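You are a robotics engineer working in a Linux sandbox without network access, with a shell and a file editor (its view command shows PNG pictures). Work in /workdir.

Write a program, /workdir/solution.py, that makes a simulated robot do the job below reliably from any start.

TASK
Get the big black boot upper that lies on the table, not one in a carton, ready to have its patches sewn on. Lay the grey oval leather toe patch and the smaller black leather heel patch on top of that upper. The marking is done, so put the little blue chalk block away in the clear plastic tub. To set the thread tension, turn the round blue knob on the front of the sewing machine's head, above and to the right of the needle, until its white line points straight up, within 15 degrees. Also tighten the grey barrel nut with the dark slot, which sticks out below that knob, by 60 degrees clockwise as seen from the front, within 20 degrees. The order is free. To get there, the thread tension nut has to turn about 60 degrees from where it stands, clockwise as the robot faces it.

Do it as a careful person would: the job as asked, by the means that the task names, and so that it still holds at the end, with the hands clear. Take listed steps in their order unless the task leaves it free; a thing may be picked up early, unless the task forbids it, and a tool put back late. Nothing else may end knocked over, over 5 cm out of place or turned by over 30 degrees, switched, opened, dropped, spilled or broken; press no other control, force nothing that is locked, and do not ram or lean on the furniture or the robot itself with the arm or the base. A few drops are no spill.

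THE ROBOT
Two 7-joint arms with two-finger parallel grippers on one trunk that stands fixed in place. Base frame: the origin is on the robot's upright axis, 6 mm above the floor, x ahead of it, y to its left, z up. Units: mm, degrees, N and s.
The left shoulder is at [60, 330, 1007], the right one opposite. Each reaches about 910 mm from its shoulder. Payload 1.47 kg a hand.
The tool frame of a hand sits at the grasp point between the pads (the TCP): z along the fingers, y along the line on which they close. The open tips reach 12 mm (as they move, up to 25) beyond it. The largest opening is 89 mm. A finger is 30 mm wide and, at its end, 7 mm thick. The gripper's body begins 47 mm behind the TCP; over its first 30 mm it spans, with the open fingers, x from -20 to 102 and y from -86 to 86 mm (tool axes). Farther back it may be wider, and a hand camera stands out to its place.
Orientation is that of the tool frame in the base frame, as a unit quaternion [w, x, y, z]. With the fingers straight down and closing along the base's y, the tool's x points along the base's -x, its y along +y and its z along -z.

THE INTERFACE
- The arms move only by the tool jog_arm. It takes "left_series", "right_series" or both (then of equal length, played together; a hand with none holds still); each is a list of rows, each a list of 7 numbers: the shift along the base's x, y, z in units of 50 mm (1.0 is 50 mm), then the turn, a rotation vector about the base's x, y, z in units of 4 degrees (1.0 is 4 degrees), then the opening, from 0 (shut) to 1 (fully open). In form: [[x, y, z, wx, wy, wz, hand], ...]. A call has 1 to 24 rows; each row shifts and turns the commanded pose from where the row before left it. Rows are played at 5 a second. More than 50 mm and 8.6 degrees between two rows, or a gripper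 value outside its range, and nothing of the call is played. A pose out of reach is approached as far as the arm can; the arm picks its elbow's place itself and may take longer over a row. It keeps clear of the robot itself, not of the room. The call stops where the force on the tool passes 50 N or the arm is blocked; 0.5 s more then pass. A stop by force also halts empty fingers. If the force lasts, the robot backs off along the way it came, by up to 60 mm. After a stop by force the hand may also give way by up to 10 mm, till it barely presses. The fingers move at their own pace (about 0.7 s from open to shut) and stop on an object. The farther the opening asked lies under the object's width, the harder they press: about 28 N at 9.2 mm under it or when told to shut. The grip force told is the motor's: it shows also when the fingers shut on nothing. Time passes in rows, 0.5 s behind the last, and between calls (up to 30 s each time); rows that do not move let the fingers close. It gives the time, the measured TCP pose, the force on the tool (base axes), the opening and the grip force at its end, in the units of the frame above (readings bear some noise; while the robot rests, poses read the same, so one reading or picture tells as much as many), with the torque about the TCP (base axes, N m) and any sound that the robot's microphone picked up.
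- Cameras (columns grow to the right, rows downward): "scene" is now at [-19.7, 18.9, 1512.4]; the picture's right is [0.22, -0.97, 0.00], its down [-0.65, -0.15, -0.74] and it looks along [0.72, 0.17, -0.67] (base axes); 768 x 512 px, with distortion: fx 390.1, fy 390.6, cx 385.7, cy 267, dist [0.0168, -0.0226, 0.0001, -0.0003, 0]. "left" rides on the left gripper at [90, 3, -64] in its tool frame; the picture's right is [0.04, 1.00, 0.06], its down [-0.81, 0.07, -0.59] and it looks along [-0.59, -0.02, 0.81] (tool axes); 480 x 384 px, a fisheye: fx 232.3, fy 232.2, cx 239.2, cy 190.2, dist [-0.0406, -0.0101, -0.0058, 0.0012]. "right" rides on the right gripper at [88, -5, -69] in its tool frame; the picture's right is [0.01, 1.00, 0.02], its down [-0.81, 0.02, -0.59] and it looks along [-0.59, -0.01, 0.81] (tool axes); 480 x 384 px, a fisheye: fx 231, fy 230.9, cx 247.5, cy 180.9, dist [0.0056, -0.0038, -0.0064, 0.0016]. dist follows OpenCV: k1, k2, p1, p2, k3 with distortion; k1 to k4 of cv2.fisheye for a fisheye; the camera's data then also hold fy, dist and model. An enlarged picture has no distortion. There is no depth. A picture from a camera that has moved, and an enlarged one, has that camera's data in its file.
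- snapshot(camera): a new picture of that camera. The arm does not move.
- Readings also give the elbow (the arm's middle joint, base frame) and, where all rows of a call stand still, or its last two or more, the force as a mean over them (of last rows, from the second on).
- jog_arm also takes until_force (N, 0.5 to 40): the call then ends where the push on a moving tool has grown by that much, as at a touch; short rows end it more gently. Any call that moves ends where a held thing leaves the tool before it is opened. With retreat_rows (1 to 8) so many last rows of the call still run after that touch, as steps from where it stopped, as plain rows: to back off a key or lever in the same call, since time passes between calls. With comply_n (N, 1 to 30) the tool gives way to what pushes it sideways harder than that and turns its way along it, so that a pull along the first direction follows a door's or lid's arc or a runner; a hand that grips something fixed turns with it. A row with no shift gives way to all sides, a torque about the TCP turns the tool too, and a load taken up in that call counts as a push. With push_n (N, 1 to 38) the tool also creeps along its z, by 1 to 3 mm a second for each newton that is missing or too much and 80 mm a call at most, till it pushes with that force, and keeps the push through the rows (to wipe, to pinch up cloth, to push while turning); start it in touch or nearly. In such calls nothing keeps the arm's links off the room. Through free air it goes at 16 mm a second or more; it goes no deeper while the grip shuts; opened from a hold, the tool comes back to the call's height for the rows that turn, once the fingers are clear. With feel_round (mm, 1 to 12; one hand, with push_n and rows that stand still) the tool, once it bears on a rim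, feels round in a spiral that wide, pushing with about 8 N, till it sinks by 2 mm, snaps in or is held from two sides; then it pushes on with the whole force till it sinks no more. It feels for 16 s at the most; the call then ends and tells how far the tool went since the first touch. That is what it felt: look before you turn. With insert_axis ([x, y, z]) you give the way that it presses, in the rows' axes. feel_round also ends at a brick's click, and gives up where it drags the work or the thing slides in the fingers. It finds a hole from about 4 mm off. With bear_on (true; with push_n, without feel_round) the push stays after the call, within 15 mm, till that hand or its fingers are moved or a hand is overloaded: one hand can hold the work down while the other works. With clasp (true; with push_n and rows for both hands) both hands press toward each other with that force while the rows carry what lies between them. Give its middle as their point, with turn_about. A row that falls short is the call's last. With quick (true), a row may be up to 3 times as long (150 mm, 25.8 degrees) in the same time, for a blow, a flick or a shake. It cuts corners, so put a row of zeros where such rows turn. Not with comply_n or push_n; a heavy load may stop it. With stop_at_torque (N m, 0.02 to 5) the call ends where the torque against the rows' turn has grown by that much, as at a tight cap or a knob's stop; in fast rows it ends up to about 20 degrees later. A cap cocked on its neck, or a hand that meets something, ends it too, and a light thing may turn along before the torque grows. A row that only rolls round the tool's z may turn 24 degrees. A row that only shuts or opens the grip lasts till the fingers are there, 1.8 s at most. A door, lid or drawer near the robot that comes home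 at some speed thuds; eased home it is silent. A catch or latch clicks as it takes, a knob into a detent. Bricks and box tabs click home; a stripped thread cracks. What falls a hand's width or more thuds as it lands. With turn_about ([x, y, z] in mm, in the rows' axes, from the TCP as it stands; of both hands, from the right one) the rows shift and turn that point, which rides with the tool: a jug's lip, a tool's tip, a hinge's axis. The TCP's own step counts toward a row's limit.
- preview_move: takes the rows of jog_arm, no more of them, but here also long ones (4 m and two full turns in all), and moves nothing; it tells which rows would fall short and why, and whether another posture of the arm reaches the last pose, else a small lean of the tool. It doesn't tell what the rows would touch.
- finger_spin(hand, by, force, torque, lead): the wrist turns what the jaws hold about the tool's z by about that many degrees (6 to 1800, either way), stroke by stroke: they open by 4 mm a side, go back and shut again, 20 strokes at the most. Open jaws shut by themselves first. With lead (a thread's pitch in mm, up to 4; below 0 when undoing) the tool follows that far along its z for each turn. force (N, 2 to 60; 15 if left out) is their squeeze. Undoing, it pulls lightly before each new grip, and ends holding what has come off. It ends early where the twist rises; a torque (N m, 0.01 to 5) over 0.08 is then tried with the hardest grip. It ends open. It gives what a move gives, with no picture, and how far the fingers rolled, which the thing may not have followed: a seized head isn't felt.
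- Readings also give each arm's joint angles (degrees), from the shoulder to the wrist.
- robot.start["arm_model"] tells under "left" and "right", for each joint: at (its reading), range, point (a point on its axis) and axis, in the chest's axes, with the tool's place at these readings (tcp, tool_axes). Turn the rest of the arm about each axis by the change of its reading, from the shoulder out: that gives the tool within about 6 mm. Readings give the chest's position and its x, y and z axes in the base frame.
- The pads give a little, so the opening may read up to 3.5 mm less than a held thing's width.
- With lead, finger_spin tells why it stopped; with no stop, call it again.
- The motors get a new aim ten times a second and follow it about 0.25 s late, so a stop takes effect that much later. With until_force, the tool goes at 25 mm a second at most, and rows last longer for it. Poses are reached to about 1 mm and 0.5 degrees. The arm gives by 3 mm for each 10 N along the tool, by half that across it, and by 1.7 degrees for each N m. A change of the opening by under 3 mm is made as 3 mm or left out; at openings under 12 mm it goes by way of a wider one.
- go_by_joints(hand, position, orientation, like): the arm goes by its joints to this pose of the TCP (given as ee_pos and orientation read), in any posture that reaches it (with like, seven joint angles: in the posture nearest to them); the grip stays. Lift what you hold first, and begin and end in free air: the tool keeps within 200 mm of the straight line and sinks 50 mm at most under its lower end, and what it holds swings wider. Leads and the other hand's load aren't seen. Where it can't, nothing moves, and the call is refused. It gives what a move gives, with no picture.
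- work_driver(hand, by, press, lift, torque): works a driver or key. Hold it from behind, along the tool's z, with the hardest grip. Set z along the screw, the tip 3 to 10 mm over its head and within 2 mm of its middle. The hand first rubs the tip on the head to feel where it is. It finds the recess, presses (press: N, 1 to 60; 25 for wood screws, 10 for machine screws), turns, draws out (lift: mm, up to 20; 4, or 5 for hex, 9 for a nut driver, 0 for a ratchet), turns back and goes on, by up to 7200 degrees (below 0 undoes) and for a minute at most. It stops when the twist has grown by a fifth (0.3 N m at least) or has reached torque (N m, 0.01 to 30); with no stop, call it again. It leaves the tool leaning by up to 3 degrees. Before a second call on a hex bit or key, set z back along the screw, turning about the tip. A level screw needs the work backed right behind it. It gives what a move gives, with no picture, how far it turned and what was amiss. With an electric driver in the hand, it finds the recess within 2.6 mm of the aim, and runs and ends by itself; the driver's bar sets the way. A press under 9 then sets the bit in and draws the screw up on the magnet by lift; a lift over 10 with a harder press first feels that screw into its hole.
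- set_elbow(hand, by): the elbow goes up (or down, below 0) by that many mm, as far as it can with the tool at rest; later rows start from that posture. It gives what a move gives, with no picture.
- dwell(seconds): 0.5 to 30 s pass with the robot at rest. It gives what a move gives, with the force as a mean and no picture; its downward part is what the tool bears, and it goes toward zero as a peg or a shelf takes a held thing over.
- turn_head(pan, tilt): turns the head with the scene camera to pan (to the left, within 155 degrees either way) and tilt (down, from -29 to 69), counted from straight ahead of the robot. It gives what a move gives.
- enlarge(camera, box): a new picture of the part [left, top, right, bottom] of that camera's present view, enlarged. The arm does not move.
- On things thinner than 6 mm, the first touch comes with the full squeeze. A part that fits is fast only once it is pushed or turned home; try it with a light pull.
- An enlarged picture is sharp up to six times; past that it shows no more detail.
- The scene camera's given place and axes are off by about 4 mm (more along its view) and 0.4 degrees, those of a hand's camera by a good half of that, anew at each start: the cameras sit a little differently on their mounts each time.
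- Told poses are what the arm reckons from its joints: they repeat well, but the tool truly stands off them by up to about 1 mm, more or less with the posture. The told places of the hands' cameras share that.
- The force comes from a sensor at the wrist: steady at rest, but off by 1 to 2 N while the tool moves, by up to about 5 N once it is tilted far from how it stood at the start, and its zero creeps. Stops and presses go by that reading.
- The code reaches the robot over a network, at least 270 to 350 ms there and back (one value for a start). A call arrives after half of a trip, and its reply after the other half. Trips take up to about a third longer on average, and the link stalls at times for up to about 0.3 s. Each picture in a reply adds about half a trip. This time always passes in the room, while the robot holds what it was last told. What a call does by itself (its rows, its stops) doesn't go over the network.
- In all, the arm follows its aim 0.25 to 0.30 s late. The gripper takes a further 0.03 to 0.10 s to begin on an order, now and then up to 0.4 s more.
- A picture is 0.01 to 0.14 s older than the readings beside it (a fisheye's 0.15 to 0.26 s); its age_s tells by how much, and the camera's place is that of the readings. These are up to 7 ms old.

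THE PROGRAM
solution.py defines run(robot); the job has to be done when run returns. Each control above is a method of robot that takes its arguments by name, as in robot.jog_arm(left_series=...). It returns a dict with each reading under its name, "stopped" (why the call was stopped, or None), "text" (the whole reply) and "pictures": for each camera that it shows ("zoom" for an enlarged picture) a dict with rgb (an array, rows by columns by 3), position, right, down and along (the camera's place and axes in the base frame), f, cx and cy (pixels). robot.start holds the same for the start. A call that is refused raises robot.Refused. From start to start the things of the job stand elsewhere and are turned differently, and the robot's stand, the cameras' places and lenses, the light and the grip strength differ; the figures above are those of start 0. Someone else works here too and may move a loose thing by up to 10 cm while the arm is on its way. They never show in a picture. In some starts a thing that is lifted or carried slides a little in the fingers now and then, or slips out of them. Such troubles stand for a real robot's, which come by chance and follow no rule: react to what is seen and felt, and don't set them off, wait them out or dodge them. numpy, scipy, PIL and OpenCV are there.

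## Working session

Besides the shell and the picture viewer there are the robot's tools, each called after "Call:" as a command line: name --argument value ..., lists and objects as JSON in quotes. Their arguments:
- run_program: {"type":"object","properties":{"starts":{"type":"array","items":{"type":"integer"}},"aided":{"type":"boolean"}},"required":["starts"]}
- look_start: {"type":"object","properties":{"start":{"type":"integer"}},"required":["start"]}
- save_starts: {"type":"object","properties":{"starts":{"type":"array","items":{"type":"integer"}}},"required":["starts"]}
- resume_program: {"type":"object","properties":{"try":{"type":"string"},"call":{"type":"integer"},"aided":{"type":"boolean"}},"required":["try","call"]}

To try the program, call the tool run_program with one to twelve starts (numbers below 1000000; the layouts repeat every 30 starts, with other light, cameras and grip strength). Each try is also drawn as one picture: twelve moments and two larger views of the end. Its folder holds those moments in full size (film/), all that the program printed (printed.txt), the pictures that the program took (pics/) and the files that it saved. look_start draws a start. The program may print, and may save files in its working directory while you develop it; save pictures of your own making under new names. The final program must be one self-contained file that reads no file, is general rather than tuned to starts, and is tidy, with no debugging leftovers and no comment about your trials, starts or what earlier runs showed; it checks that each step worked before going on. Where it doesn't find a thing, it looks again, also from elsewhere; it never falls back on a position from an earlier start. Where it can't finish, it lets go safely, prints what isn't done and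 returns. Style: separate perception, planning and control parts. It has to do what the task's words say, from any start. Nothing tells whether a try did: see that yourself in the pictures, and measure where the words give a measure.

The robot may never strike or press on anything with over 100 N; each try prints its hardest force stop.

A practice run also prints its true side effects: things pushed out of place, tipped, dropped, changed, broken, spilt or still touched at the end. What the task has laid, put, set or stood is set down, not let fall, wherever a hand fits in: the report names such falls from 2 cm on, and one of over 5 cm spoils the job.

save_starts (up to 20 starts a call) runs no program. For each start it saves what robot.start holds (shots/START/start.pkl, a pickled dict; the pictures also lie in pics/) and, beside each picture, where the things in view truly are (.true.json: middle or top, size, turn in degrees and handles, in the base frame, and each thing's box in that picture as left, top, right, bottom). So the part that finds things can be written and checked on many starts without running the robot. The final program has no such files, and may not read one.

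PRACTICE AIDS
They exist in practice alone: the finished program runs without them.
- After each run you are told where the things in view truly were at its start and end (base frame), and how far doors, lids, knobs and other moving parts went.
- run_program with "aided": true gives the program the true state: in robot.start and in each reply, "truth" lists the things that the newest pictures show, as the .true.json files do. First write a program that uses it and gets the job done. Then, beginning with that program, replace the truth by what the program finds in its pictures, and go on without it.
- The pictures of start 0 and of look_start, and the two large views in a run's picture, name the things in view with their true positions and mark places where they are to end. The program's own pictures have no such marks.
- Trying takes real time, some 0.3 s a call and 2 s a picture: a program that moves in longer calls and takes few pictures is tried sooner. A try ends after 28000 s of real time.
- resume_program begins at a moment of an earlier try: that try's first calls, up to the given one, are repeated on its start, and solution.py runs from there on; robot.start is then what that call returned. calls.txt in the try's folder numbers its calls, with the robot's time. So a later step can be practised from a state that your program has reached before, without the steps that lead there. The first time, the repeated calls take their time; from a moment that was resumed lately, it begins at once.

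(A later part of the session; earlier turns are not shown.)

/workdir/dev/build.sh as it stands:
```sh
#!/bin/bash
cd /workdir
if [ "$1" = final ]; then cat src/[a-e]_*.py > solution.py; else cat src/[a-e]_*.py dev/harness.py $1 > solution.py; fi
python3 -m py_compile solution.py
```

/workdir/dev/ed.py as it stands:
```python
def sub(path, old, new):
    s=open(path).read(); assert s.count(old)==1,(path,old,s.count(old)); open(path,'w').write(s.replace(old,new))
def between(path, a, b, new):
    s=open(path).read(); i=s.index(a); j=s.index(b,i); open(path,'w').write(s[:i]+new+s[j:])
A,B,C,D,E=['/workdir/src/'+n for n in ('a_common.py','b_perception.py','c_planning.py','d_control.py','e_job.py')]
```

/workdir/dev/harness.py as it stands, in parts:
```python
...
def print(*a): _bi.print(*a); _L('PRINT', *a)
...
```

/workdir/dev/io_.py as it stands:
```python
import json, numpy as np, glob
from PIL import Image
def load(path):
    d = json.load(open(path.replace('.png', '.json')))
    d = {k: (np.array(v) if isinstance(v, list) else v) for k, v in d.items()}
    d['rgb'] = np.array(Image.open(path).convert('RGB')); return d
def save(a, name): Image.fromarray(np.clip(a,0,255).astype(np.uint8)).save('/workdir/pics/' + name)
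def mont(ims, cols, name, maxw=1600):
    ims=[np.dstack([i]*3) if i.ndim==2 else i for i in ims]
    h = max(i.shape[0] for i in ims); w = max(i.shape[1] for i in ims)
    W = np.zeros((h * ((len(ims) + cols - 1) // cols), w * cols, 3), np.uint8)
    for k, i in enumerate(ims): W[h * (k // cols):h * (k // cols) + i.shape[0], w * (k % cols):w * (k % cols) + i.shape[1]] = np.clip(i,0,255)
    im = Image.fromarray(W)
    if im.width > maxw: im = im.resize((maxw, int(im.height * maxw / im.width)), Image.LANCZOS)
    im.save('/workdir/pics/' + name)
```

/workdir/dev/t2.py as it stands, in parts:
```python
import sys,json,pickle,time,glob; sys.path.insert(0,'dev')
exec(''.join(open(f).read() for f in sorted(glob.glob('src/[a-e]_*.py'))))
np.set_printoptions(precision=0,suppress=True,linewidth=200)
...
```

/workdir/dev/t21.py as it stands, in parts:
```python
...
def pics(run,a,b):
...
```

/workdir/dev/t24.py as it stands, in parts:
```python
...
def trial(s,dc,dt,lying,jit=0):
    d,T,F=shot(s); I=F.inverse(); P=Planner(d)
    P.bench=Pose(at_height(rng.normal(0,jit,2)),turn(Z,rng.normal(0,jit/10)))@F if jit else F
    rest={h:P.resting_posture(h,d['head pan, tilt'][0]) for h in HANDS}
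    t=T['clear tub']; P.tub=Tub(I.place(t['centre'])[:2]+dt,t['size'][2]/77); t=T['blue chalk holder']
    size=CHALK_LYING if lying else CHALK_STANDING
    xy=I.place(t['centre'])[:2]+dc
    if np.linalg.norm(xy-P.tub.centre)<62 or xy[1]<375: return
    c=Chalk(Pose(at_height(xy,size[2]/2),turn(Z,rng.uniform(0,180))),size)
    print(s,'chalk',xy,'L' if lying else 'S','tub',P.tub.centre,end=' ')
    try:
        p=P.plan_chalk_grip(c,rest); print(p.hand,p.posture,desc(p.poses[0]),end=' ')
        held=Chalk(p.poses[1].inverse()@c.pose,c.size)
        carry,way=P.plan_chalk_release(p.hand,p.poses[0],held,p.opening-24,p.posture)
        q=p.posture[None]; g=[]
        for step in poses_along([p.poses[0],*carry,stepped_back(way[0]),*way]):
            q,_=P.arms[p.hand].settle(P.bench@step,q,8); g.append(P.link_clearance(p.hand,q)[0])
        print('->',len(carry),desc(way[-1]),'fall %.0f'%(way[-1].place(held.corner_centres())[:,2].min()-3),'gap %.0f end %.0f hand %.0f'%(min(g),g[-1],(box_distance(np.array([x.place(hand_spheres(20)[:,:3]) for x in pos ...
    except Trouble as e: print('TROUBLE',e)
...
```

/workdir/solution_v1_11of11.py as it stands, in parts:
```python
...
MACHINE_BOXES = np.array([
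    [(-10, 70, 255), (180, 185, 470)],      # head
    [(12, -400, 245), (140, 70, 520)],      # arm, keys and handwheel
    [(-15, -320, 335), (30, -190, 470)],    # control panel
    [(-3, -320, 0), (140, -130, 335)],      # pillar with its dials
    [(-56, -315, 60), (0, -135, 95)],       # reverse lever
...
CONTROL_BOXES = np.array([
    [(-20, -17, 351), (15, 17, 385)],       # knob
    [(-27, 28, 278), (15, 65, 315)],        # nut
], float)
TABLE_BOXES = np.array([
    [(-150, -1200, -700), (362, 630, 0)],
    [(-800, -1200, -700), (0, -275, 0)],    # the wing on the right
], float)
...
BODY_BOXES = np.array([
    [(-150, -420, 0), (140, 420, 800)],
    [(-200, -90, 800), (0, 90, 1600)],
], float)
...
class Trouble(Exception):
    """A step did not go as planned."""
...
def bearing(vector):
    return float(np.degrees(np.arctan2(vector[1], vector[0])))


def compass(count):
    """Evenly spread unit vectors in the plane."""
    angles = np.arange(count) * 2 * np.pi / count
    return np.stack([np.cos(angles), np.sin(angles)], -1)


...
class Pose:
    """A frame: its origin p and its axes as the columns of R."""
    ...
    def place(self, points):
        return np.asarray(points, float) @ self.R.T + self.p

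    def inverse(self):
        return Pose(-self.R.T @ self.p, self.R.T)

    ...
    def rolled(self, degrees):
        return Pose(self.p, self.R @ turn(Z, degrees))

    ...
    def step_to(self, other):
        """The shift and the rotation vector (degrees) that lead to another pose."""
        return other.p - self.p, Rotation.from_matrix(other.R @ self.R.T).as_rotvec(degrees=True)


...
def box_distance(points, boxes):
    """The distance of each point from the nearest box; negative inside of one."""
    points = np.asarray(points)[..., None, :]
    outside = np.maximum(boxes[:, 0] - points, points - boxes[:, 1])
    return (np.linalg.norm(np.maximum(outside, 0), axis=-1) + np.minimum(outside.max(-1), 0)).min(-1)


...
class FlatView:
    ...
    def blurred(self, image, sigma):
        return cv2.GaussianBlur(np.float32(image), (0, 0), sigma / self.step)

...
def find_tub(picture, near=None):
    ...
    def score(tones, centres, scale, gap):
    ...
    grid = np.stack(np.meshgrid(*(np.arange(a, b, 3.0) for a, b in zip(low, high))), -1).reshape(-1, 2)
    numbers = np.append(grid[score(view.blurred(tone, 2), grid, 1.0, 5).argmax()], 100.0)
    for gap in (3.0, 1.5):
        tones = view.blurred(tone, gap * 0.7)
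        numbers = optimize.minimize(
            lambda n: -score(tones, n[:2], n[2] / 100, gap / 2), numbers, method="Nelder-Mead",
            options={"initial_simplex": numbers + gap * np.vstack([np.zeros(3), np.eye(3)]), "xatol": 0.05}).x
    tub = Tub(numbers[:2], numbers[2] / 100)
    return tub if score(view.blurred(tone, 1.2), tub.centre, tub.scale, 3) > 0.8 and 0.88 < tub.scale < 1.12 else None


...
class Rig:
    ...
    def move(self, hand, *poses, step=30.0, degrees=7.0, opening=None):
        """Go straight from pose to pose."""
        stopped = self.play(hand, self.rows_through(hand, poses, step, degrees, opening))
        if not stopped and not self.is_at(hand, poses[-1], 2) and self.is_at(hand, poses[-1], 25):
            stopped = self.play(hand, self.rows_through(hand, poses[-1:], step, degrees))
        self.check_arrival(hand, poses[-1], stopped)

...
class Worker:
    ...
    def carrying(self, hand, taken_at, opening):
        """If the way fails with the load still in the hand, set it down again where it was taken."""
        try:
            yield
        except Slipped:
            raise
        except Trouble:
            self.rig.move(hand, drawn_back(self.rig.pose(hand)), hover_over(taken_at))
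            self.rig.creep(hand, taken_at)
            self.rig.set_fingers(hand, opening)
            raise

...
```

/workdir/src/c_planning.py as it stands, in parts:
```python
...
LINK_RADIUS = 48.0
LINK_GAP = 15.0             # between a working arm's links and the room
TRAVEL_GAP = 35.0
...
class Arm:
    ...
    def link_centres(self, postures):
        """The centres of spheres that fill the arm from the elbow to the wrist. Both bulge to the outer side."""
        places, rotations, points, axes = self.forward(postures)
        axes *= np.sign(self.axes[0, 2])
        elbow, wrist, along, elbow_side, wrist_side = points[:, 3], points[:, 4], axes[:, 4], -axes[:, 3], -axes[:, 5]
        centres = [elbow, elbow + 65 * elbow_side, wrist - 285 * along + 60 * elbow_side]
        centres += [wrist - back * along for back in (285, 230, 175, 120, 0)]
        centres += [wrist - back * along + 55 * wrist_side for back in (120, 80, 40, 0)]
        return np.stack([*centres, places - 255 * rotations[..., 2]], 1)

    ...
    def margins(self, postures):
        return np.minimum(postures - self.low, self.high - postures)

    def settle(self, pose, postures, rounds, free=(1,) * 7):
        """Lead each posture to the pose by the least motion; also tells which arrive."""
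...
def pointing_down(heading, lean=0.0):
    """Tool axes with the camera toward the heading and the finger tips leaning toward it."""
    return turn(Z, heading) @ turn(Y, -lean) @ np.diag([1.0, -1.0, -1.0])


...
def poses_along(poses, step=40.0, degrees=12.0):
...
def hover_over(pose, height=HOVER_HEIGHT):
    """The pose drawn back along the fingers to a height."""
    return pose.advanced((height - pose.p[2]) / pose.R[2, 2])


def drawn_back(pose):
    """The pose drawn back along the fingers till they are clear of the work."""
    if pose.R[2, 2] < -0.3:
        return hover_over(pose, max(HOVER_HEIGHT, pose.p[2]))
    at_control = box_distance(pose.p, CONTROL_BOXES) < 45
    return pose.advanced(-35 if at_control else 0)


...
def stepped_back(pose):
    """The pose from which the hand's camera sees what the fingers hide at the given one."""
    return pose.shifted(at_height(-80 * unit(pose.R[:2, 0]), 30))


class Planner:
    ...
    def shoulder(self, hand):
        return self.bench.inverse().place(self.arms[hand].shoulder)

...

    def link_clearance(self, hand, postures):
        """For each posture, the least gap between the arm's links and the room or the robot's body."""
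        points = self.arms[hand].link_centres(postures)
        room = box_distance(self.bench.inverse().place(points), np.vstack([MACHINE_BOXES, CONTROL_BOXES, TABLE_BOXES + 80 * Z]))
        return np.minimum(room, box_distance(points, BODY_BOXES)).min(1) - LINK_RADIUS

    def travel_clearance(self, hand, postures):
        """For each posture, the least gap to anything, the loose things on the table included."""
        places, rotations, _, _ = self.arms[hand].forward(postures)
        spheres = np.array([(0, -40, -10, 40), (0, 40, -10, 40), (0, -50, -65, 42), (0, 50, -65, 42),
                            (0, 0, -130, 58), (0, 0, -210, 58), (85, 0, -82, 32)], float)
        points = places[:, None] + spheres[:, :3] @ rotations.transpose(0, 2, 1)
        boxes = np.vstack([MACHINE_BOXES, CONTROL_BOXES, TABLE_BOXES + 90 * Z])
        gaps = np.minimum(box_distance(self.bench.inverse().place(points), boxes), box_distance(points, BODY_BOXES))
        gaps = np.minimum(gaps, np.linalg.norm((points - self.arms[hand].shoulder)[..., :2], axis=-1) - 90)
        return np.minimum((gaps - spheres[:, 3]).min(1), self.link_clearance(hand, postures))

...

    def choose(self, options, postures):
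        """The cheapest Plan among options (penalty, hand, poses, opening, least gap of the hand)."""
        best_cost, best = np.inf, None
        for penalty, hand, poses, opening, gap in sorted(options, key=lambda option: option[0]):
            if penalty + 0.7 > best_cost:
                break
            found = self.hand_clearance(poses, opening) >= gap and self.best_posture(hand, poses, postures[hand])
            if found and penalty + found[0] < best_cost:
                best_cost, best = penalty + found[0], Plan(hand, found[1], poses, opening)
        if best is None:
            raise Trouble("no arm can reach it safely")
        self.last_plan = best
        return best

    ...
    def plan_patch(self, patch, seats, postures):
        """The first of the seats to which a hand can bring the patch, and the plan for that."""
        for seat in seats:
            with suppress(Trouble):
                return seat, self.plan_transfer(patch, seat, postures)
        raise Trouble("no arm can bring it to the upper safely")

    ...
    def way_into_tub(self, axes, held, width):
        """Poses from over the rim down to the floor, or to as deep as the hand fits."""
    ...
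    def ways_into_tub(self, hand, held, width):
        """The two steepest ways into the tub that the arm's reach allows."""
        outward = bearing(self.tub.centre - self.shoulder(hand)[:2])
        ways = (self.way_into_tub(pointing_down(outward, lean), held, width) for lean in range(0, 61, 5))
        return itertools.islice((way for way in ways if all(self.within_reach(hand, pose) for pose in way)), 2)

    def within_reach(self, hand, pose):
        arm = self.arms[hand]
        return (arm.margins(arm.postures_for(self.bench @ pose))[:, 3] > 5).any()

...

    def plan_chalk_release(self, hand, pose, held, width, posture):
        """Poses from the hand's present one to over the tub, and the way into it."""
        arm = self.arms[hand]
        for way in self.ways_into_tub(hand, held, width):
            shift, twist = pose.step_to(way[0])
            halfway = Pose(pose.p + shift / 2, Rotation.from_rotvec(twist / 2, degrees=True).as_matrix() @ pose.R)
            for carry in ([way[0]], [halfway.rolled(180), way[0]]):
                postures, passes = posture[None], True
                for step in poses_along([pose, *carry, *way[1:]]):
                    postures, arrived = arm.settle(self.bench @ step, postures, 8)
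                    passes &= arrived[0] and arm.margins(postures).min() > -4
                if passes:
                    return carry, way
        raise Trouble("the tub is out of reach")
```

```bash
cd /workdir && python3 - <<'EOF'
import sys; sys.path.insert(0,'dev')
from ed import *
between(C,'''        """The two steepest ways into the tub that the arm's reach allows."""''',"\n    def within_reach",'''        """For each of a few headings, the two steepest ways into the tub that the arm's reach allows."""
        for heading in bearing(self.tub.centre - self.shoulder(hand)[:2]) + np.array([0, -12, 12, -24, 24, -36, 36]):
            ways = (self.way_into_tub(pointing_down(heading, lean), held, width) for lean in range(0, 61, 5))
            yield from itertools.islice((way for way in ways if all(self.within_reach(hand, pose) for pose in way)), 2)
''')
between(C,'''    def plan_chalk_release(''','''        raise Trouble("the tub is out of reach")''','''    def plan_chalk_release(self, hand, pose, held, width, posture):
        """Poses from the hand's present one to over the tub, and the way into it."""
        for way in self.ways_into_tub(hand, held, width):
            shift, twist = pose.step_to(way[0])
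            halfway = Pose(pose.p + shift / 2, Rotation.from_rotvec(twist / 2, degrees=True).as_matrix() @ pose.R)
            for carry in ([way[0]], [halfway.rolled(180), way[0]]):
                if self.can_follow(hand, [pose, *carry, stepped_back(way[0]), *way], posture):
                    return carry, way
''')
sub(C,'''    def choose(self, options, postures):''','''    def can_follow(self, hand, poses, present):
        """Whether the arm passes the poses from the posture that it has now."""
        arm, postures = self.arms[hand], present[None]
        gap = min(LINK_GAP, self.link_clearance(hand, postures)[0] - 3)
        for pose in poses_along(poses):
            postures, arrived = arm.settle(self.bench @ pose, postures, 8)
            if not arrived[0] or arm.margins(postures).min() < -4 or self.link_clearance(hand, postures)[0] < gap:
                return False
        return True

    def choose(self, options, postures):''')
EOF
python3 dev/t24.py 22 10
```

```text
22 chalk [ 21. 417.] S tub [151. 466.] right [ 9. 48.  0. 60. -9. 67. 62.] (h-9 l10) -> 1 (h18 l40) fall 27 gap 37 end 37 hand 177
22 chalk [ 32. 482.] S tub [151. 466.] right [  3.  43.   0.  72.  13.  48. -36.] (h74 l20) -> 1 (h42 l40) fall 29 gap 18 end 21 hand 80
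22 chalk [ 21. 417.] S tub [151. 466.] right [  2.  42.   0.  71.   6.  59. -32.] (h73 l10) -> 1 (h30 l35) fall 25 gap 18 end 30 hand 131
22 chalk [ 64. 382.] S tub [151. 466.] right [ 28.  53. -50.  69.  44.  66. -30.] (h50 l10) -> 1 (h42 l35) fall 25 gap 24 end 45 hand 90
22 chalk [ 21. 417.] S tub [ 55. 483.] right [ 5. 40.  0. 74. -1. 56.  6.] (h40 l10) -> 1 (h47 l20) fall 21 gap 42 end 49 hand 143
22 chalk [ 11. 473.] L tub [151. 466.] right [  5.  54.   0.  49.   7.  69. -40.] (h85 l10) -> 1 (h42 l40) fall 35 gap 16 end 18 hand 84
22 chalk [ 21. 417.] S tub [151. 466.] right [ 4. 40.  0. 74.  1. 56. -5.] (h50 l10) -> 1 (h30 l40) fall 33 gap 27 end 27 hand 128
22 chalk [-40. 490.] S tub [151. 466.] right [  9.  49.   0.  58.   8.  66. -48.] (h95 l10) -> 1 (h42 l35) fall 25 gap 15 end 16 hand 90
22 chalk [ 21. 417.] S tub [ 77. 493.] right [  3.  41.   0.  72.   4.  57. -21.] (h63 l10) -> 1 (h47 l25) fall 23 gap 24 end 50 hand 136
22 chalk [ 40. 470.] L tub [151. 466.] right [ 13.  49.   0.  60. -18.  59.  61.] (h2 l20) -> 1 (h18 l40) fall 37 gap 35 end 35 hand 177
22 chalk [ 21. 417.] S tub [151. 466.] right [  9.  58.   0.  42. -10.  79.  85.] (h-32 l10) -> 1 (h18 l40) fall 27 gap 34 end 34 hand 177
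22 chalk [ 21. 417.] S tub [159. 422.] right [  9.  54.   0.  48. -10.  75.  79.] (h-26 l10) -> 1 (h3 l35) fall 25 gap 28 end 28 hand 173
22 chalk [ 21. 417.] S tub [151. 466.] right [ 5. 40.  0. 74. -1. 56.  7.] (h40 l10) -> 1 (h30 l40) fall 33 gap 23 end 23 hand 128
22 chalk [-23. 454.] S tub [151. 466.] right [  5.  51.   0.  55.  10.  71. -72.] (h115 l10) -> 1 (h42 l35) fall 25 gap 15 end 21 hand 90
22 chalk [ 21. 417.] S tub [160. 418.] right [ 16.  47. -25.  65.  28.  66. -57.] (h87 l10) -> 1 (h27 l30) fall 21 gap 20 end 24 hand 99
22 chalk [-12. 474.] L tub [151. 466.] right [  6.  51.   0.  54.   8.  68. -50.] (h94 l10) -> 1 (h42 l35) fall 33 gap 15 end 15 hand 94
22 chalk [ 21. 417.] S tub [151. 466.] right [  9.  52.   0.  53. -10.  72.  74.] (h-21 l10) -> 1 (h18 l40) fall 27 gap 35 end 35 hand 177
22 chalk [ 72. 436.] S tub [151. 466.] right [ 4. 39.  0. 80. -3. 41.  9.] (h38 l20) -> 1 (h30 l40) fall 29 gap 22 end 22 hand 127
22 chalk [ 21. 417.] S tub [182. 382.] right [ 6. 41.  0. 73. -4. 57. 19.] (h30 l10) -> 1 (h-0 l40) fall 27 gap 23 end 23 hand 142
22 chalk [ 59. 463.] L tub [151. 466.] right [ 7. 42.  0. 75. -8. 44. 21.] (h32 l20) -> 1 (h30 l40) fall 37 gap 18 end 18 hand 128
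22 chalk [ 21. 417.] S tub [151. 466.] right [  2.  43.   0.  70.   6.  59. -35.] (h76 l10) -> 1 (h30 l35) fall 25 gap 16 end 30 hand 131
22 chalk [-47. 378.] S tub [151. 466.] right [  6.  37.   0.  77.  -0.  66. -83.] (h131 l0) -> 1 (h30 l40) fall 27 gap 22 end 45 hand 121
22 chalk [ 21. 417.] S tub [ 92. 396.] right [  8.  24.   0. 107. -32.  25.  52.] (h24 l30) -> 1 (h5 l20) fall 21 gap 18 end 18 hand 143
22 chalk [ 73. 448.] L tub [151. 466.] right [ 5. 41.  0. 77. -5. 43. 14.] (h35 l20) -> 1 (h30 l40) fall 37 gap 20 end 20 hand 128
22 chalk [ 21. 417.] S tub [151. 466.] right [ 7. 43.  0. 69. -7. 60. 38.] (h13 l10) -> 1 (h18 l40) fall 27 gap 42 end 42 hand 171
22 chalk [ 21. 417.] S tub [201. 508.] right [ 6. 41.  0. 73. -4. 57. 19.] (h30 l10) TROUBLE the tub is out of reach
22 chalk [-50. 392.] L tub [151. 466.] right [ 7. 39.  0. 74. -0. 67.  8.] (h41 l0) -> 1 (h30 l40) fall 35 gap 24 end 24 hand 129
22 chalk [ 21. 417.] S tub [151. 466.] right [ 7. 42.  0. 71. -6. 58. 31.] (h20 l10) -> 1 (h30 l40) fall 27 gap 16 end 16 hand 127
22 chalk [ 77. 427.] S tub [151. 466.] right [ 18.  42. -25.  78.  30.  46. -32.] (h56 l20) -> 1 (h42 l35) fall 25 gap 16 end 32 hand 90
22 chalk [ 76. 483.] L tub [151. 466.] right [ 15.  50.   0.  62. -31.  54.  71.] (h0 l30) -> 1 (h18 l40) fall 35 gap 31 end 31 hand 177
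22 chalk [ 21. 417.] S tub [151. 466.] right [ 16.  47. -25.  65.  28.  66. -58.] (h88 l10) -> 1 (h42 l35) fall 25 gap 24 end 35 hand 90
22 chalk [-24. 401.] S tub [151. 466.] right [ 6. 45.  0. 63. -0. 72. 86.] (h-39 l0) -> 1 (h18 l40) fall 27 gap 36 end 36 hand 141
22 chalk [ 21. 417.] S tub [139. 537.] right [ 6. 41.  0. 72. -4. 57. 22.] (h27 l10) -> 1 (h46 l55) fall 41 gap 23 end 26 hand 115
22 chalk [ 77. 449.] L tub [151. 466.] right [ 3. 42.  0. 76.  2. 43. -5.] (h47 l20) -> 1 (h30 l35) fall 33 gap 21 end 23 hand 131
```

```bash
cd /workdir && python3 - <<'EOF'
import sys; sys.path.insert(0,'dev')
from ed import *
sub('dev/t24.py',"g=[]\n","g=[]; e=[]\n")
sub('dev/t24.py',"g.append(P.link_clearance(p.hand,q)[0])","g.append(P.link_clearance(p.hand,q)[0]); e.append(q[0,3])")
sub('dev/t24.py',"print('->',len(carry),","print('->','q4 %.0f'%min(e),len(carry),")
sub(B,'''    return tub if score(view.blurred(tone, 1.2), tub.centre, tub.scale, 3) > 0.8 and 0.88 < tub.scale < 1.12 else None''','''    as_expected = near is not None and np.linalg.norm(tub.centre - near) < 8
    clear = score(view.blurred(tone, 1.2), tub.centre, tub.scale, 3) > (0.62 if as_expected else 0.8)
    return tub if clear and 0.88 < tub.scale < 1.12 else None''')
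EOF
python3 dev/t24.py 22 10 | sed -E 's/.*->//' | sort | head -8; cat dev/t21.py
```

```text
 q4 37 1 (h42 l35) fall 25 gap 24 end 45 hand 90
 q4 38 1 (h3 l35) fall 25 gap 28 end 28 hand 173
 q4 38 1 (h30 l35) fall 25 gap 16 end 30 hand 131
 q4 38 1 (h30 l35) fall 25 gap 18 end 30 hand 131
 q4 38 1 (h30 l35) fall 33 gap 21 end 23 hand 131
 q4 38 1 (h42 l35) fall 25 gap 24 end 35 hand 90
 q4 38 1 (h42 l35) fall 33 gap 15 end 15 hand 94
 q4 39 1 (h42 l35) fall 25 gap 16 end 32 hand 90
import sys,re; sys.path.insert(0,'dev')
import t2
from t2 import *
from io_ import load,mont
src=open('src/b_perception.py').read(); src=src[src.index('def find_tub'):]
exec(re.sub(r'return tub if .*','return tub, float(score(view.blurred(tone, 1.2), tub.centre, tub.scale, 3))',src).replace('def find_tub','def raw_tub'))
def campose(d): return Pose(np.array(d['position']),np.array([d['right'],d['down'],d['along']]).T)
def pics(run,a,b):
    s=int(run.split('start')[1]); d,T,F=shot(s if glob.glob(f'shots/{s}') else s%30)
    for f in sorted(glob.glob(run+'/pics/*.png')):
        n=int(f.split('/')[-1][:3]); cam=f.split('_')[-1][:-4]
        if not a<=n<=b: continue
        data=load(f); tp=None; own=()
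        if cam in HANDS:
            tool=Pose(np.array(d[cam+'_ee_pos']),Rotation.from_quat(np.roll(d[cam+'_orientation'],-1)).as_matrix()); tic=campose(d['pictures'][cam]).inverse()@tool
            tp=F.inverse()@campose(data)@tic; sp=hand_spheres(89 if tp.p[2]>300 else 25); own=np.c_[tp.place(sp[:,:3]),sp[:,3]]
        yield n,Picture(data,F,own),tp,F.inverse().place(T['clear tub']['centre'])[:2]
if __name__=='__main__':
    for n,p,tp,tub in pics(sys.argv[1],int(sys.argv[2]),int(sys.argv[3])):
        if tp is not None and tp.p[2]<300:
            t,s=raw_tub(p,tub+3) or (None,0); print(n,tp.p,desc(tp),'tub',t and (t.centre-tub,round(float(t.scale),2)),round(s,2))
    print(tub)
```

```bash
cd /workdir && sed -i "s/r'return tub if .\*'/r'return tub if clear.*'/" dev/t21.py && cat > dev/t25.py <<'EOF'
import sys; sys.path.insert(0,'dev')
from t21 import *
rng=np.random.default_rng(0); good=[];bad=[]
for run in sys.argv[1:]:
    for n,p,tp,tub in pics(run,0,999):
        if p.eye[1]<350 or p.axes[2,2]>-0.5: continue
        r=raw_tub(p) if tp is not None else raw_tub(p,tub)
        if r and r[1]>0.7: tub=r[0].centre; good.append(raw_tub(p,tub+2)[1])
        for k in range(4):
            near=tub+compass(36)[rng.integers(36)]*rng.uniform(35,110)
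            r=raw_tub(p,near)
            if r and np.linalg.norm(r[0].centre-tub)>12 and 0.88<r[0].scale<1.12: bad.append((round(r[1],2),round(np.linalg.norm(r[0].centre-near)),round(np.linalg.norm(r[0].centre-tub)),run[-9:],n))
print(len(good),[round(g,2) for g in sorted(good)[:12]]); print(len(bad),sorted(bad)[-12:]); print([b for b in sorted(bad) if b[1]<10][-5:])
EOF
(OMP_NUM_THREADS=1 python3 dev/t25.py runs/034_* > /tmp/a.txt 2>&1 & OMP_NUM_THREADS=1 python3 dev/t25.py runs/035_* > /tmp/b.txt 2>&1; wait); cat /tmp/a.txt /tmp/b.txt
```

```text
Still running in the background as job /tmp/bash_jobs.1000/cdf3cb773d47 (pid 9159).
```

```bash
cat /tmp/a.txt /tmp/b.txt
```

```text
105 [0.7, 0.72, 0.83, 0.85, 0.86, 0.87, 0.87, 0.87, 0.87, 0.88, 0.88, 0.89]
392 [(0.48, 32, 85, '_start160', 224), (0.5, 38, 14, '_start169', 107), (0.52, 14, 50, '_start165', 227), (0.52, 17, 54, '_start165', 130), (0.53, 17, 82, '_start160', 88), (0.53, 28, 47, '_start168', 115), (0.55, 9, 43, '_start168', 115), (0.61, 31, 23, '_start165', 227), (0.64, 12, 41, '_start165', 142), (0.69, 40, 45, '_start165', 141), (0.72, 71, 21, '_start160', 224), (0.76, 41, 23, '_start160', 118)]
[(0.22, 9, 44, '_start165', 104), (0.34, 9, 113, '_start154', 96), (0.4, 8, 58, '_start169', 108), (0.42, 6, 58, '_start169', 126), (0.55, 9, 43, '_start168', 115)]
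135 [0.69, 0.71, 0.72, 0.72, 0.74, 0.74, 0.75, 0.78, 0.79, 0.79, 0.8, 0.8]
478 [(0.52, 36, 54, '5_start23', 152), (0.53, 11, 55, '5_start23', 192), (0.54, 17, 71, '5_start20', 184), (0.54, 20, 64, '5_start20', 157), (0.55, 29, 70, '5_start20', 124), (0.56, 19, 70, '5_start20', 125), (0.58, 15, 71, '5_start20', 114), (0.58, 32, 69, '5_start20', 87), (0.58, 36, 71, '5_start20', 114), (0.62, 37, 72, '5_start23', 93), (0.63, 43, 114, '5_start23', 93), (0.64, 9, 68, '5_start20', 124)]
[(0.4, 8, 55, '5_start21', 85), (0.41, 9, 92, '5_start22', 122), (0.44, 4, 69, '5_start20', 130), (0.48, 8, 93, '5_start22', 185), (0.64, 9, 68, '5_start20', 124)]
```

```bash
cd /workdir && python3 - <<'EOF'
import sys; sys.path.insert(0,'dev')
from ed import *
sub(B,"np.linalg.norm(tub.centre - near) < 8","np.linalg.norm(tub.centre - near) < 6")
sub(B,"    clear = score(view.blurred(tone, 1.2), tub.centre, tub.scale, 3) > (0.62 if","    distinct = score(view.blurred(tone, 1.2), tub.centre, tub.scale, 3) > (0.67 if")
sub(B,"return tub if clear and","return tub if distinct and")
sub(C,'''        room = box_distance(self.bench.inverse().place(points), np.vstack([MACHINE_BOXES, CONTROL_BOXES, TABLE_BOXES + 80 * Z]))
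        return np.minimum(room, box_distance(points, BODY_BOXES)).min(1) - LINK_RADIUS
''','''        return self.free_space(points).min(1) - LINK_RADIUS
''')
sub(C,'''        points = self.arms[hand].link_centres(postures)
        return self.free_space(points).min(1)''','''        return self.free_space(self.arms[hand].link_centres(postures)).min(1)''')
sub(C,'''    def link_clearance(self, hand, postures):
        """For each posture, the least gap between the arm's links and the room or the robot's body."""''','''    def free_space(self, points):
        """How far points in the base frame are from the robot's body, the machine and the things on the table."""
        room = np.vstack([MACHINE_BOXES, CONTROL_BOXES, TABLE_BOXES + 90 * Z])
        return np.minimum(box_distance(self.bench.inverse().place(points), room), box_distance(points, BODY_BOXES))

    def link_clearance(self, hand, postures):
        """For each posture, the least gap round the arm's links."""''')
sub(C,'''        """For each posture, the least gap to anything, the loose things on the table included."""''','''        """For each posture, the least gap round the links and the hand."""''')
sub(C,'''        boxes = np.vstack([MACHINE_BOXES, CONTROL_BOXES, TABLE_BOXES + 90 * Z])
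        gaps = np.minimum(box_distance(self.bench.inverse().place(points), boxes), box_distance(points, BODY_BOXES))
        gaps = np.minimum(gaps, np.linalg.norm((points - self.arms[hand].shoulder)[..., :2], axis=-1) - 90)
        return np.minimum((gaps - spheres[:, 3]).min(1), self.link_clearance(hand, postures))''','''        to_shoulder = np.linalg.norm((points - self.arms[hand].shoulder)[..., :2], axis=-1) - 90
        gaps = np.minimum(self.free_space(points), to_shoulder) - spheres[:, 3]
        return np.minimum(gaps.min(1), self.link_clearance(hand, postures))''')
EOF
sed -i "s/return tub if clear/return tub if distinct/" dev/t21.py
for s in $(seq 0 24); do echo $s; done | OMP_NUM_THREADS=1 xargs -P 2 -I{} sh -c 'python3 dev/t2.py {} > /tmp/p{}.txt 2>&1; python3 dev/t24.py {} 2 > /tmp/q{}.txt 2>&1'; grep -h -E "TROUBLE|Error" /tmp/[pq][0-9]*.txt; cat /tmp/q[0-9]*.txt | wc -l;  cat /tmp/q[0-9]*.txt | grep -o "fall [0-9]*" | sort -k2 -n | uniq -c | tail -8; cat /tmp/p22.txt /tmp/p2.txt /tmp/p10.txt
```

```text
186
      8 fall 26
      3 fall 27
      2 fall 28
      1 fall 29
      2 fall 35
      1 fall 36
      1 fall 40
      1 fall 46
22 knob right [ -24.  -49.    0.  160. -139.   27.   97.] (h90 l90) (h90 l90) 3 2.4s
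22 nut right [   7.  -34.    0.  154.  -82.   63. -114.] (h-127 l71) (h-171 l62) 3 2.3s
22 heel right [ -13.  -14.  -25.  143.   -8.   50. -147.] (h156 l0) (h175 l20) 2 8.9s
22 toe right [-113.  -16.   50.  140.   16.   51.  123.] (h-156 l0) (h-145 l20) 2 8.9s
22 over right [ 25.  38.   0.  53. -36.  74.  72.] (h0 l38) (h0 l38) 3 0.2s
22 chalk right [ 6. 41.  0. 73. -3. 56. 15.] (h33 l10) (h33 l10) 4 0.4s
22 tub 1 (h30 l40) w 18.0 fall 27 0.6s
2 knob left [  13.  -45.    0.  161. -104.   63.   74.] (h-90 l90) (h-90 l90) 3 2.7s
2 nut left [  16.  -35.    0.  153.  -76.   75. -114.] (h127 l71) (h118 l88) 3 3.0s
2 heel left [  46.   -2.  -50.  130.   -2.   52. -137.] (h-180 l0) (h175 l20) 3 8.5s
2 toe left [  50.   27.  -50.  103.   24.   61. -142.] (h-180 l0) (h175 l10) 4 3.8s
2 over left [-97. -24.   0. 130.  36.  54. -68.] (h0 l38) (h0 l38) 1 0.1s
2 chalk left [-70.  35.   0.  78.   0.  66. -49.] (h-25 l0) (h-25 l0) 1 0.2s
2 tub 1 (h36 l0) w 18.0 fall 11 0.0s
10 knob left [ 71.  26.   0.  92. -98.  76.  74.] (h-90 l90) (h-90 l90) 2 1.1s
10 nut left [  70.   23.    0.  106. -101.   77.   86.] (h-90 l90) (h-90 l90) 2 1.1s
10 heel right [   6.   -4.    0.  135.   -0.   48. -153.] (h156 l0) (h175 l20) 2 8.5s
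10 toe right [ 35.   0. -50. 131.   0.  49. 162.] (h-180 l0) (h-145 l20) 1 6.8s
10 over left [  8. -40.   0. 148. -12.  35.  19.] (h0 l38) (h0 l38) 1 0.1s
10 chalk left [ 3. 28.  0. 93. -0. 59. 47.] (h41 l0) (h41 l0) 1 0.1s
10 tub 1 (h-0 l25) w 18.0 fall 16 0.2s
```

```bash
cd /workdir && grep -h -E "fall (3[3-9]|4)" /tmp/q[0-9]*.txt; sed 's#src/\[a-e\]#src_v6/[a-e]#' dev/t2.py > /tmp/t2old.py; for s in $(seq 0 24); do echo $s; done | OMP_NUM_THREADS=1 xargs -P 2 -I{} sh -c 'python3 /tmp/t2old.py {} > /tmp/o{}.txt 2>&1'; for s in $(seq 0 24); do diff <(sed -E 's/ [0-9]* ?[0-9.]+s$//' /tmp/o$s.txt) <(sed -E 's/ [0-9]* ?[0-9.]+s$//' /tmp/p$s.txt) | grep '^[<>]'; done
```

```text
1 chalk [-60. 526.] S tub [251. 517.] left [-14.  24.   0.  96.  -0.  60.  34.] (h50 l0) -> q4 43 1 (h10 l55) fall 40 gap 16 end 16 hand 244
10 chalk [105. 499.] S tub [388. 536.] left [ 3. 28.  0. 93. -0. 59. 56.] (h50 l0) -> q4 40 1 (h-2 l50) fall 36 gap 35 end 35 hand 266
22 chalk [ 11. 473.] L tub [151. 466.] right [  5.  54.   0.  49.   7.  69. -40.] (h85 l10) -> q4 49 1 (h42 l40) fall 35 gap 16 end 18 hand 84
7 chalk [-74. 522.] S tub [262. 535.] left [-16.  20.   0. 103.  -0.  57.  32.] (h50 l0) -> q4 38 1 (h24 l60) fall 46 gap 19 end 19 hand 190
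9 chalk [ 36. 454.] S tub [278. 461.] left [ -3.  35.   0.  78.  -0.  66. -83.] (h-83 l0) -> q4 40 1 (h1 l50) fall 35 gap 24 end 24 hand 160
< 10 heel right [   6.   -4.    0.  135.   -0.   48. -153.] (h156 l0) (h155 l10)
> 10 heel right [   6.   -4.    0.  135.   -0.   48. -153.] (h156 l0) (h175 l20)
< 11 toe right [ -46.   16.   50.  117.  -15.   53. -157.] (h168 l0) (h175 l10)
> 11 toe right [ -23.   12.   25.  117.   -6.   52. -163.] (h168 l0) (h175 l10)
< 12 toe right [ -55.    8.   50.  122.   -8.   53. -162.] (h168 l0) (h175 l10)
> 12 toe right [  -6.    5.    0.  122.    0.   52. -168.] (h168 l0) (h175 l10)
< 14 toe right [ -15.    5.   25.  125.   -2.   51. -162.] (h168 l0) (h175 l10)
> 14 toe right [   9.    4.    0.  125.    0.   51. -164.] (h168 l0) (h175 l10)
< 19 toe right [ -19.    4.   25.  127.   -2.   50. -161.] (h168 l0) (h175 l10)
> 19 toe right [   6.    3.    0.  127.   -0.   50. -163.] (h168 l0) (h175 l10)
< 22 heel right [ -13.  -14.  -25.  143.   -8.   50. -147.] (h156 l0) (h155 l10)
> 22 heel right [ -13.  -14.  -25.  143.   -8.   50. -147.] (h156 l0) (h175 l20)
< 22 tub 1 (h42 l35) w 18.0 fall
> 22 tub 1 (h30 l40) w 18.0 fall
< 24 heel left [  20.   57.   50.   58.  -41.   81. -113.] (h-180 l0) (h175 l20)
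< 24 toe right [ -43.   16.   50.  116.  -15.   54. -159.] (h168 l0) (h175 l10)
> 24 heel left [  31.   50.   25.   59.  -20.   75. -121.] (h-180 l0) (h-165 l30)
> 24 toe right [ -20.   12.   25.  117.   -6.   53. -166.] (h168 l0) (h175 l10)
```

```bash
cd /workdir && python3 - <<'EOF'
import sys; sys.path.insert(0,'dev')
from ed import *
sub(C,'''    def free_space(self, points):
        """How far points in the base frame are from the robot's body, the machine and the things on the table."""
        room = np.vstack([MACHINE_BOXES, CONTROL_BOXES, TABLE_BOXES + 90 * Z])''','''    def free_space(self, points, over_table):
        """How far points in the base frame are from the robot's body, the machine and a level over the table."""
        room = np.vstack([MACHINE_BOXES, CONTROL_BOXES, TABLE_BOXES + over_table * Z])''')
sub(C,"link_centres(postures)).min(1)","link_centres(postures), over_table=60).min(1)")
sub(C,"self.free_space(points), to_shoulder","self.free_space(points, over_table=90), to_shoulder")
sub(C,"[*centres, places - 255","[*centres, wrist - 12 * wrist_side, places - 255")
sub(C,"for back in (285, 230, 175, 120, 0)]","for back in (285, 230, 175, 120, 60)]")
sub(C,"LINK_GAP = 15.0","LINK_GAP = 20.0")
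EOF
for s in $(seq 0 24); do echo $s; done | OMP_NUM_THREADS=1 xargs -P 2 -I{} sh -c 'python3 dev/t2.py {} > /tmp/p{}.txt 2>&1; python3 dev/t24.py {} 2 > /tmp/q{}.txt 2>&1'; grep -h -E "TROUBLE|Error" /tmp/[pq][0-9]*.txt;  grep -h -E "fall (3[3-9]|4)" /tmp/q[0-9]*.txt; for s in $(seq 0 24); do diff <(sed -E 's/ [0-9]* ?[0-9.]+s$//' /tmp/o$s.txt) <(sed -E 's/ [0-9]* ?[0-9.]+s$//' /tmp/p$s.txt) | grep '^[<>]'; done
```

```text
1 chalk [-60. 526.] S tub [251. 517.] left [-14.  24.   0.  96.  -0.  60.  34.] (h50 l0) -> q4 43 1 (h10 l55) fall 40 gap 44 end 44 hand 244
10 chalk [105. 499.] S tub [388. 536.] left [ 3. 28.  0. 93. -0. 59. 56.] (h50 l0) -> q4 40 1 (h-2 l50) fall 36 gap 63 end 63 hand 266
22 chalk [ 11. 473.] L tub [151. 466.] right [  5.  54.   0.  49.   7.  69. -40.] (h85 l10) -> q4 49 1 (h30 l40) fall 35 gap 32 end 38 hand 129
7 chalk [-74. 522.] S tub [262. 535.] left [-16.  20.   0. 103.  -0.  57.  32.] (h50 l0) -> q4 39 1 (h12 l60) fall 46 gap 26 end 26 hand 248
9 chalk [ 36. 454.] S tub [278. 461.] left [ -3.  35.   0.  78.  -0.  66. -83.] (h-83 l0) -> q4 40 1 (h1 l50) fall 35 gap 54 end 54 hand 160
< 6 heel left [   7.   51.   50.   70.  -38.   75. -121.] (h-180 l0) (h175 l20)
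> 6 heel left [  21.   43.   25.   71.  -18.   69. -130.] (h-180 l0) (h-165 l30)
< 7 heel left [  15.   52.   50.   67.  -39.   77. -121.] (h-180 l0) (h175 l20)
> 7 heel right [  24.   15.    0.  110.    0.   54. -154.] (h-180 l0) (h-165 l30)
< 10 heel right [   6.   -4.    0.  135.   -0.   48. -153.] (h156 l0) (h155 l10)
> 10 heel right [  31.   -4.  -25.  135.   -2.   49. -152.] (h156 l0) (h175 l20)
< 11 toe right [ -46.   16.   50.  117.  -15.   53. -157.] (h168 l0) (h175 l10)
> 11 toe right [ -46.   16.   50.  117.  -15.   53. -157.] (h168 l0) (h-165 l20)
< 12 toe right [ -55.    8.   50.  122.   -8.   53. -162.] (h168 l0) (h175 l10)
> 12 toe right [  -6.    5.    0.  122.    0.   52. -168.] (h168 l0) (h175 l10)
< 14 toe right [ -15.    5.   25.  125.   -2.   51. -162.] (h168 l0) (h175 l10)
> 14 toe right [   9.    4.    0.  125.    0.   51. -164.] (h168 l0) (h175 l10)
< 17 heel left [  12.   56.   50.   60.  -40.   79. -119.] (h-180 l0) (h175 l20)
> 17 heel left [  24.   49.   25.   62.  -19.   73. -127.] (h-180 l0) (h-165 l30)
< 18 heel right [  -1.    6.   25.  121.   -3.   54. -156.] (h-180 l0) (h175 l20)
< 18 toe right [   5.   -0.    0.  128.   -0.   52. -165.] (h168 l0) (h175 l10)
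> 18 heel right [  23.    6.    0.  121.   -0.   53. -158.] (h-180 l0) (h175 l20)
> 18 toe right [   5.   -0.    0.  128.   -0.   52. -165.] (h168 l0) (h-165 l20)
< 19 toe right [ -19.    4.   25.  127.   -2.   50. -161.] (h168 l0) (h175 l10)
> 19 toe right [ -19.    4.   25.  127.   -2.   50. -161.] (h168 l0) (h-165 l20)
< 20 toe right [ -46.   18.   50.  113.  -17.   56. -157.] (h168 l0) (h175 l10)
> 20 toe right [ -23.   13.   25.  114.   -7.   54. -164.] (h168 l0) (h175 l10)
< 22 heel right [ -13.  -14.  -25.  143.   -8.   50. -147.] (h156 l0) (h155 l10)
> 22 heel right [ -13.  -14.  -25.  143.   -8.   50. -147.] (h156 l0) (h175 l20)
< 22 tub 1 (h42 l35) w 18.0 fall
> 22 tub 1 (h30 l40) w 18.0 fall
< 24 heel left [  20.   57.   50.   58.  -41.   81. -113.] (h-180 l0) (h175 l20)
< 24 toe right [ -43.   16.   50.  116.  -15.   54. -159.] (h168 l0) (h175 l10)
> 24 heel right [ -25.   20.   50.  112.  -19.   56. -152.] (h-180 l0) (h175 l20)
> 24 toe right [ -43.   16.   50.  116.  -15.   54. -159.] (h168 l0) (h-165 l20)
```

```bash
cd /workdir && (python3 dev/t24.py 22 10 > /tmp/a.txt & python3 dev/t24.py 22 10 25 > /tmp/b.txt; wait); grep -c . /tmp/a.txt /tmp/b.txt; grep -E "TROUBLE|fall 4" /tmp/a.txt /tmp/b.txt
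```

```text
/tmp/a.txt:34
/tmp/b.txt:29
/tmp/a.txt:22 chalk [ 21. 417.] S tub [ 92. 396.] right [  8.  24.   0. 107. -32.  25.  52.] (h24 l30) TROUBLE the tub is out of reach
/tmp/a.txt:22 chalk [ 21. 417.] S tub [201. 508.] right [ 6. 41.  0. 73. -4. 57. 19.] (h30 l10) TROUBLE the tub is out of reach
/tmp/a.txt:22 chalk [ 21. 417.] S tub [139. 537.] right [ 6. 41.  0. 72. -4. 57. 22.] (h27 l10) -> q4 41 1 (h46 l55) fall 41 gap 23 end 35 hand 115
/tmp/b.txt:22 chalk [ 21. 417.] S tub [151. 466.] right [  5.  41.   0.  77. -12.  45.  34.] (h20 l20) TROUBLE the tub is out of reach
/tmp/b.txt:22 chalk [ 21. 417.] S tub [192. 515.] right [ -0.  50.   0.  55.  -0.  75. -27.] (h71 l0) -> q4 44 1 (h40 l55) fall 41 gap 25 end 40 hand 107
/tmp/b.txt:22 chalk [ 21. 417.] S tub [151. 466.] right [11. 39.  0. 80. -0. 41.  1.] (h46 l20) TROUBLE the tub is out of reach
/tmp/b.txt:22 chalk [ 21. 417.] S tub [200. 408.] right [ 6. 45.  0. 66. -6. 61. 36.] (h14 l10) -> q4 41 1 (h-1 l55) fall 41 gap 58 end 58 hand 169
/tmp/b.txt:22 chalk [ 21. 417.] S tub [185. 524.] right [  6.  57.   0.  42.  -0.  81. -74.] (h121 l0) TROUBLE the tub is out of reach
/tmp/b.txt:22 chalk [ 21. 417.] S tub [151. 466.] right [ 7. 48.  0. 61. -3. 62. 18.] (h27 l10) -> q4 43 1 (h27 l50) fall 43 gap 35 end 35 hand 134
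/tmp/b.txt:22 chalk [ 21. 417.] S tub [212. 488.] right [ 6. 55.  0. 45. -0. 79. 42.] (h4 l0) TROUBLE the tub is out of reach
```

```bash
cd /workdir && sed -i 's/LINK_GAP = 20.0/LINK_GAP = 12.0/' src/c_planning.py && for s in $(seq 0 24); do echo $s; done | OMP_NUM_THREADS=1 xargs -P 2 -I{} sh -c 'python3 dev/t2.py {} > /tmp/p{}.txt 2>&1'; grep -h -E "TROUBLE|Error" /tmp/p[0-9]*.txt; for s in $(seq 0 24); do diff <(sed -E 's/ [0-9]* ?[0-9.]+s$//' /tmp/o$s.txt) <(sed -E 's/ [0-9]* ?[0-9.]+s$//' /tmp/p$s.txt) | grep '^[<>]'; done; (python3 dev/t24.py 22 10 > /tmp/a.txt & python3 dev/t24.py 22 10 25 > /tmp/b.txt; wait); grep -E "TROUBLE|fall 4" /tmp/a.txt /tmp/b.txt
```

```text
< 10 heel right [   6.   -4.    0.  135.   -0.   48. -153.] (h156 l0) (h155 l10)
> 10 heel right [   6.   -4.    0.  135.   -0.   48. -153.] (h156 l0) (h175 l20)
< 12 toe right [ -55.    8.   50.  122.   -8.   53. -162.] (h168 l0) (h175 l10)
> 12 toe right [ -30.    6.   25.  122.   -3.   53. -166.] (h168 l0) (h175 l10)
< 14 toe right [ -15.    5.   25.  125.   -2.   51. -162.] (h168 l0) (h175 l10)
> 14 toe right [   9.    4.    0.  125.    0.   51. -164.] (h168 l0) (h175 l10)
< 19 toe right [ -19.    4.   25.  127.   -2.   50. -161.] (h168 l0) (h175 l10)
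> 19 toe right [   6.    3.    0.  127.   -0.   50. -163.] (h168 l0) (h175 l10)
< 22 heel right [ -13.  -14.  -25.  143.   -8.   50. -147.] (h156 l0) (h155 l10)
> 22 heel right [ -39.  -13.    0.  143.   -0.   50. -166.] (h168 l0) (h175 l20)
< 22 tub 1 (h42 l35) w 18.0 fall
> 22 tub 1 (h30 l40) w 18.0 fall
< 24 heel left [  20.   57.   50.   58.  -41.   81. -113.] (h-180 l0) (h175 l20)
< 24 toe right [ -43.   16.   50.  116.  -15.   54. -159.] (h168 l0) (h175 l10)
> 24 heel left [  31.   50.   25.   59.  -20.   75. -121.] (h-180 l0) (h-165 l30)
> 24 toe right [ -20.   12.   25.  117.   -6.   53. -166.] (h168 l0) (h175 l10)
/tmp/a.txt:22 chalk [ 21. 417.] S tub [201. 508.] right [ 10.  58. -25.  45.  31.  80. -88.] (h120 l10) TROUBLE the tub is out of reach
/tmp/a.txt:22 chalk [ 21. 417.] S tub [139. 537.] right [ 6. 41.  0. 72. -4. 57. 22.] (h27 l10) -> q4 41 1 (h46 l55) fall 41 gap 23 end 35 hand 115
/tmp/b.txt:22 chalk [ 21. 417.] S tub [151. 466.] right [  5.  41.   0.  77. -12.  45.  34.] (h20 l20) TROUBLE the tub is out of reach
/tmp/b.txt:22 chalk [ 21. 417.] S tub [192. 515.] right [ -0.  50.   0.  55.  -0.  75. -27.] (h71 l0) -> q4 44 1 (h40 l55) fall 41 gap 25 end 40 hand 107
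/tmp/b.txt:22 chalk [ 21. 417.] S tub [151. 466.] right [11. 39.  0. 80. -0. 41.  1.] (h46 l20) TROUBLE the tub is out of reach
/tmp/b.txt:22 chalk [ 21. 417.] S tub [185. 524.] right [  6.  57.   0.  42.  -0.  81. -74.] (h121 l0) TROUBLE the tub is out of reach
/tmp/b.txt:22 chalk [ 21. 417.] S tub [151. 466.] right [ 7. 48.  0. 61. -3. 62. 18.] (h27 l10) -> q4 43 1 (h27 l50) fall 43 gap 35 end 35 hand 134
/tmp/b.txt:22 chalk [ 21. 417.] S tub [212. 488.] right [ 6. 55.  0. 45. -0. 79. 42.] (h4 l0) -> q4 36 1 (h28 l60) fall 47 gap 14 end 14 hand 127
```

```bash
cd /workdir && python3 - <<'EOF'
import sys; sys.path.insert(0,'dev')
from ed import *
sub(E,'''            self.rig.move(hand, drawn_back(self.rig.pose(hand)), hover_over(taken_at))
            self.rig.creep''','''            with suppress(Trouble):
                self.rig.move(hand, drawn_back(self.rig.pose(hand)), hover_over(taken_at))
            self.rig.creep''')
EOF
dev/build.sh
```

```text
(no output)
```

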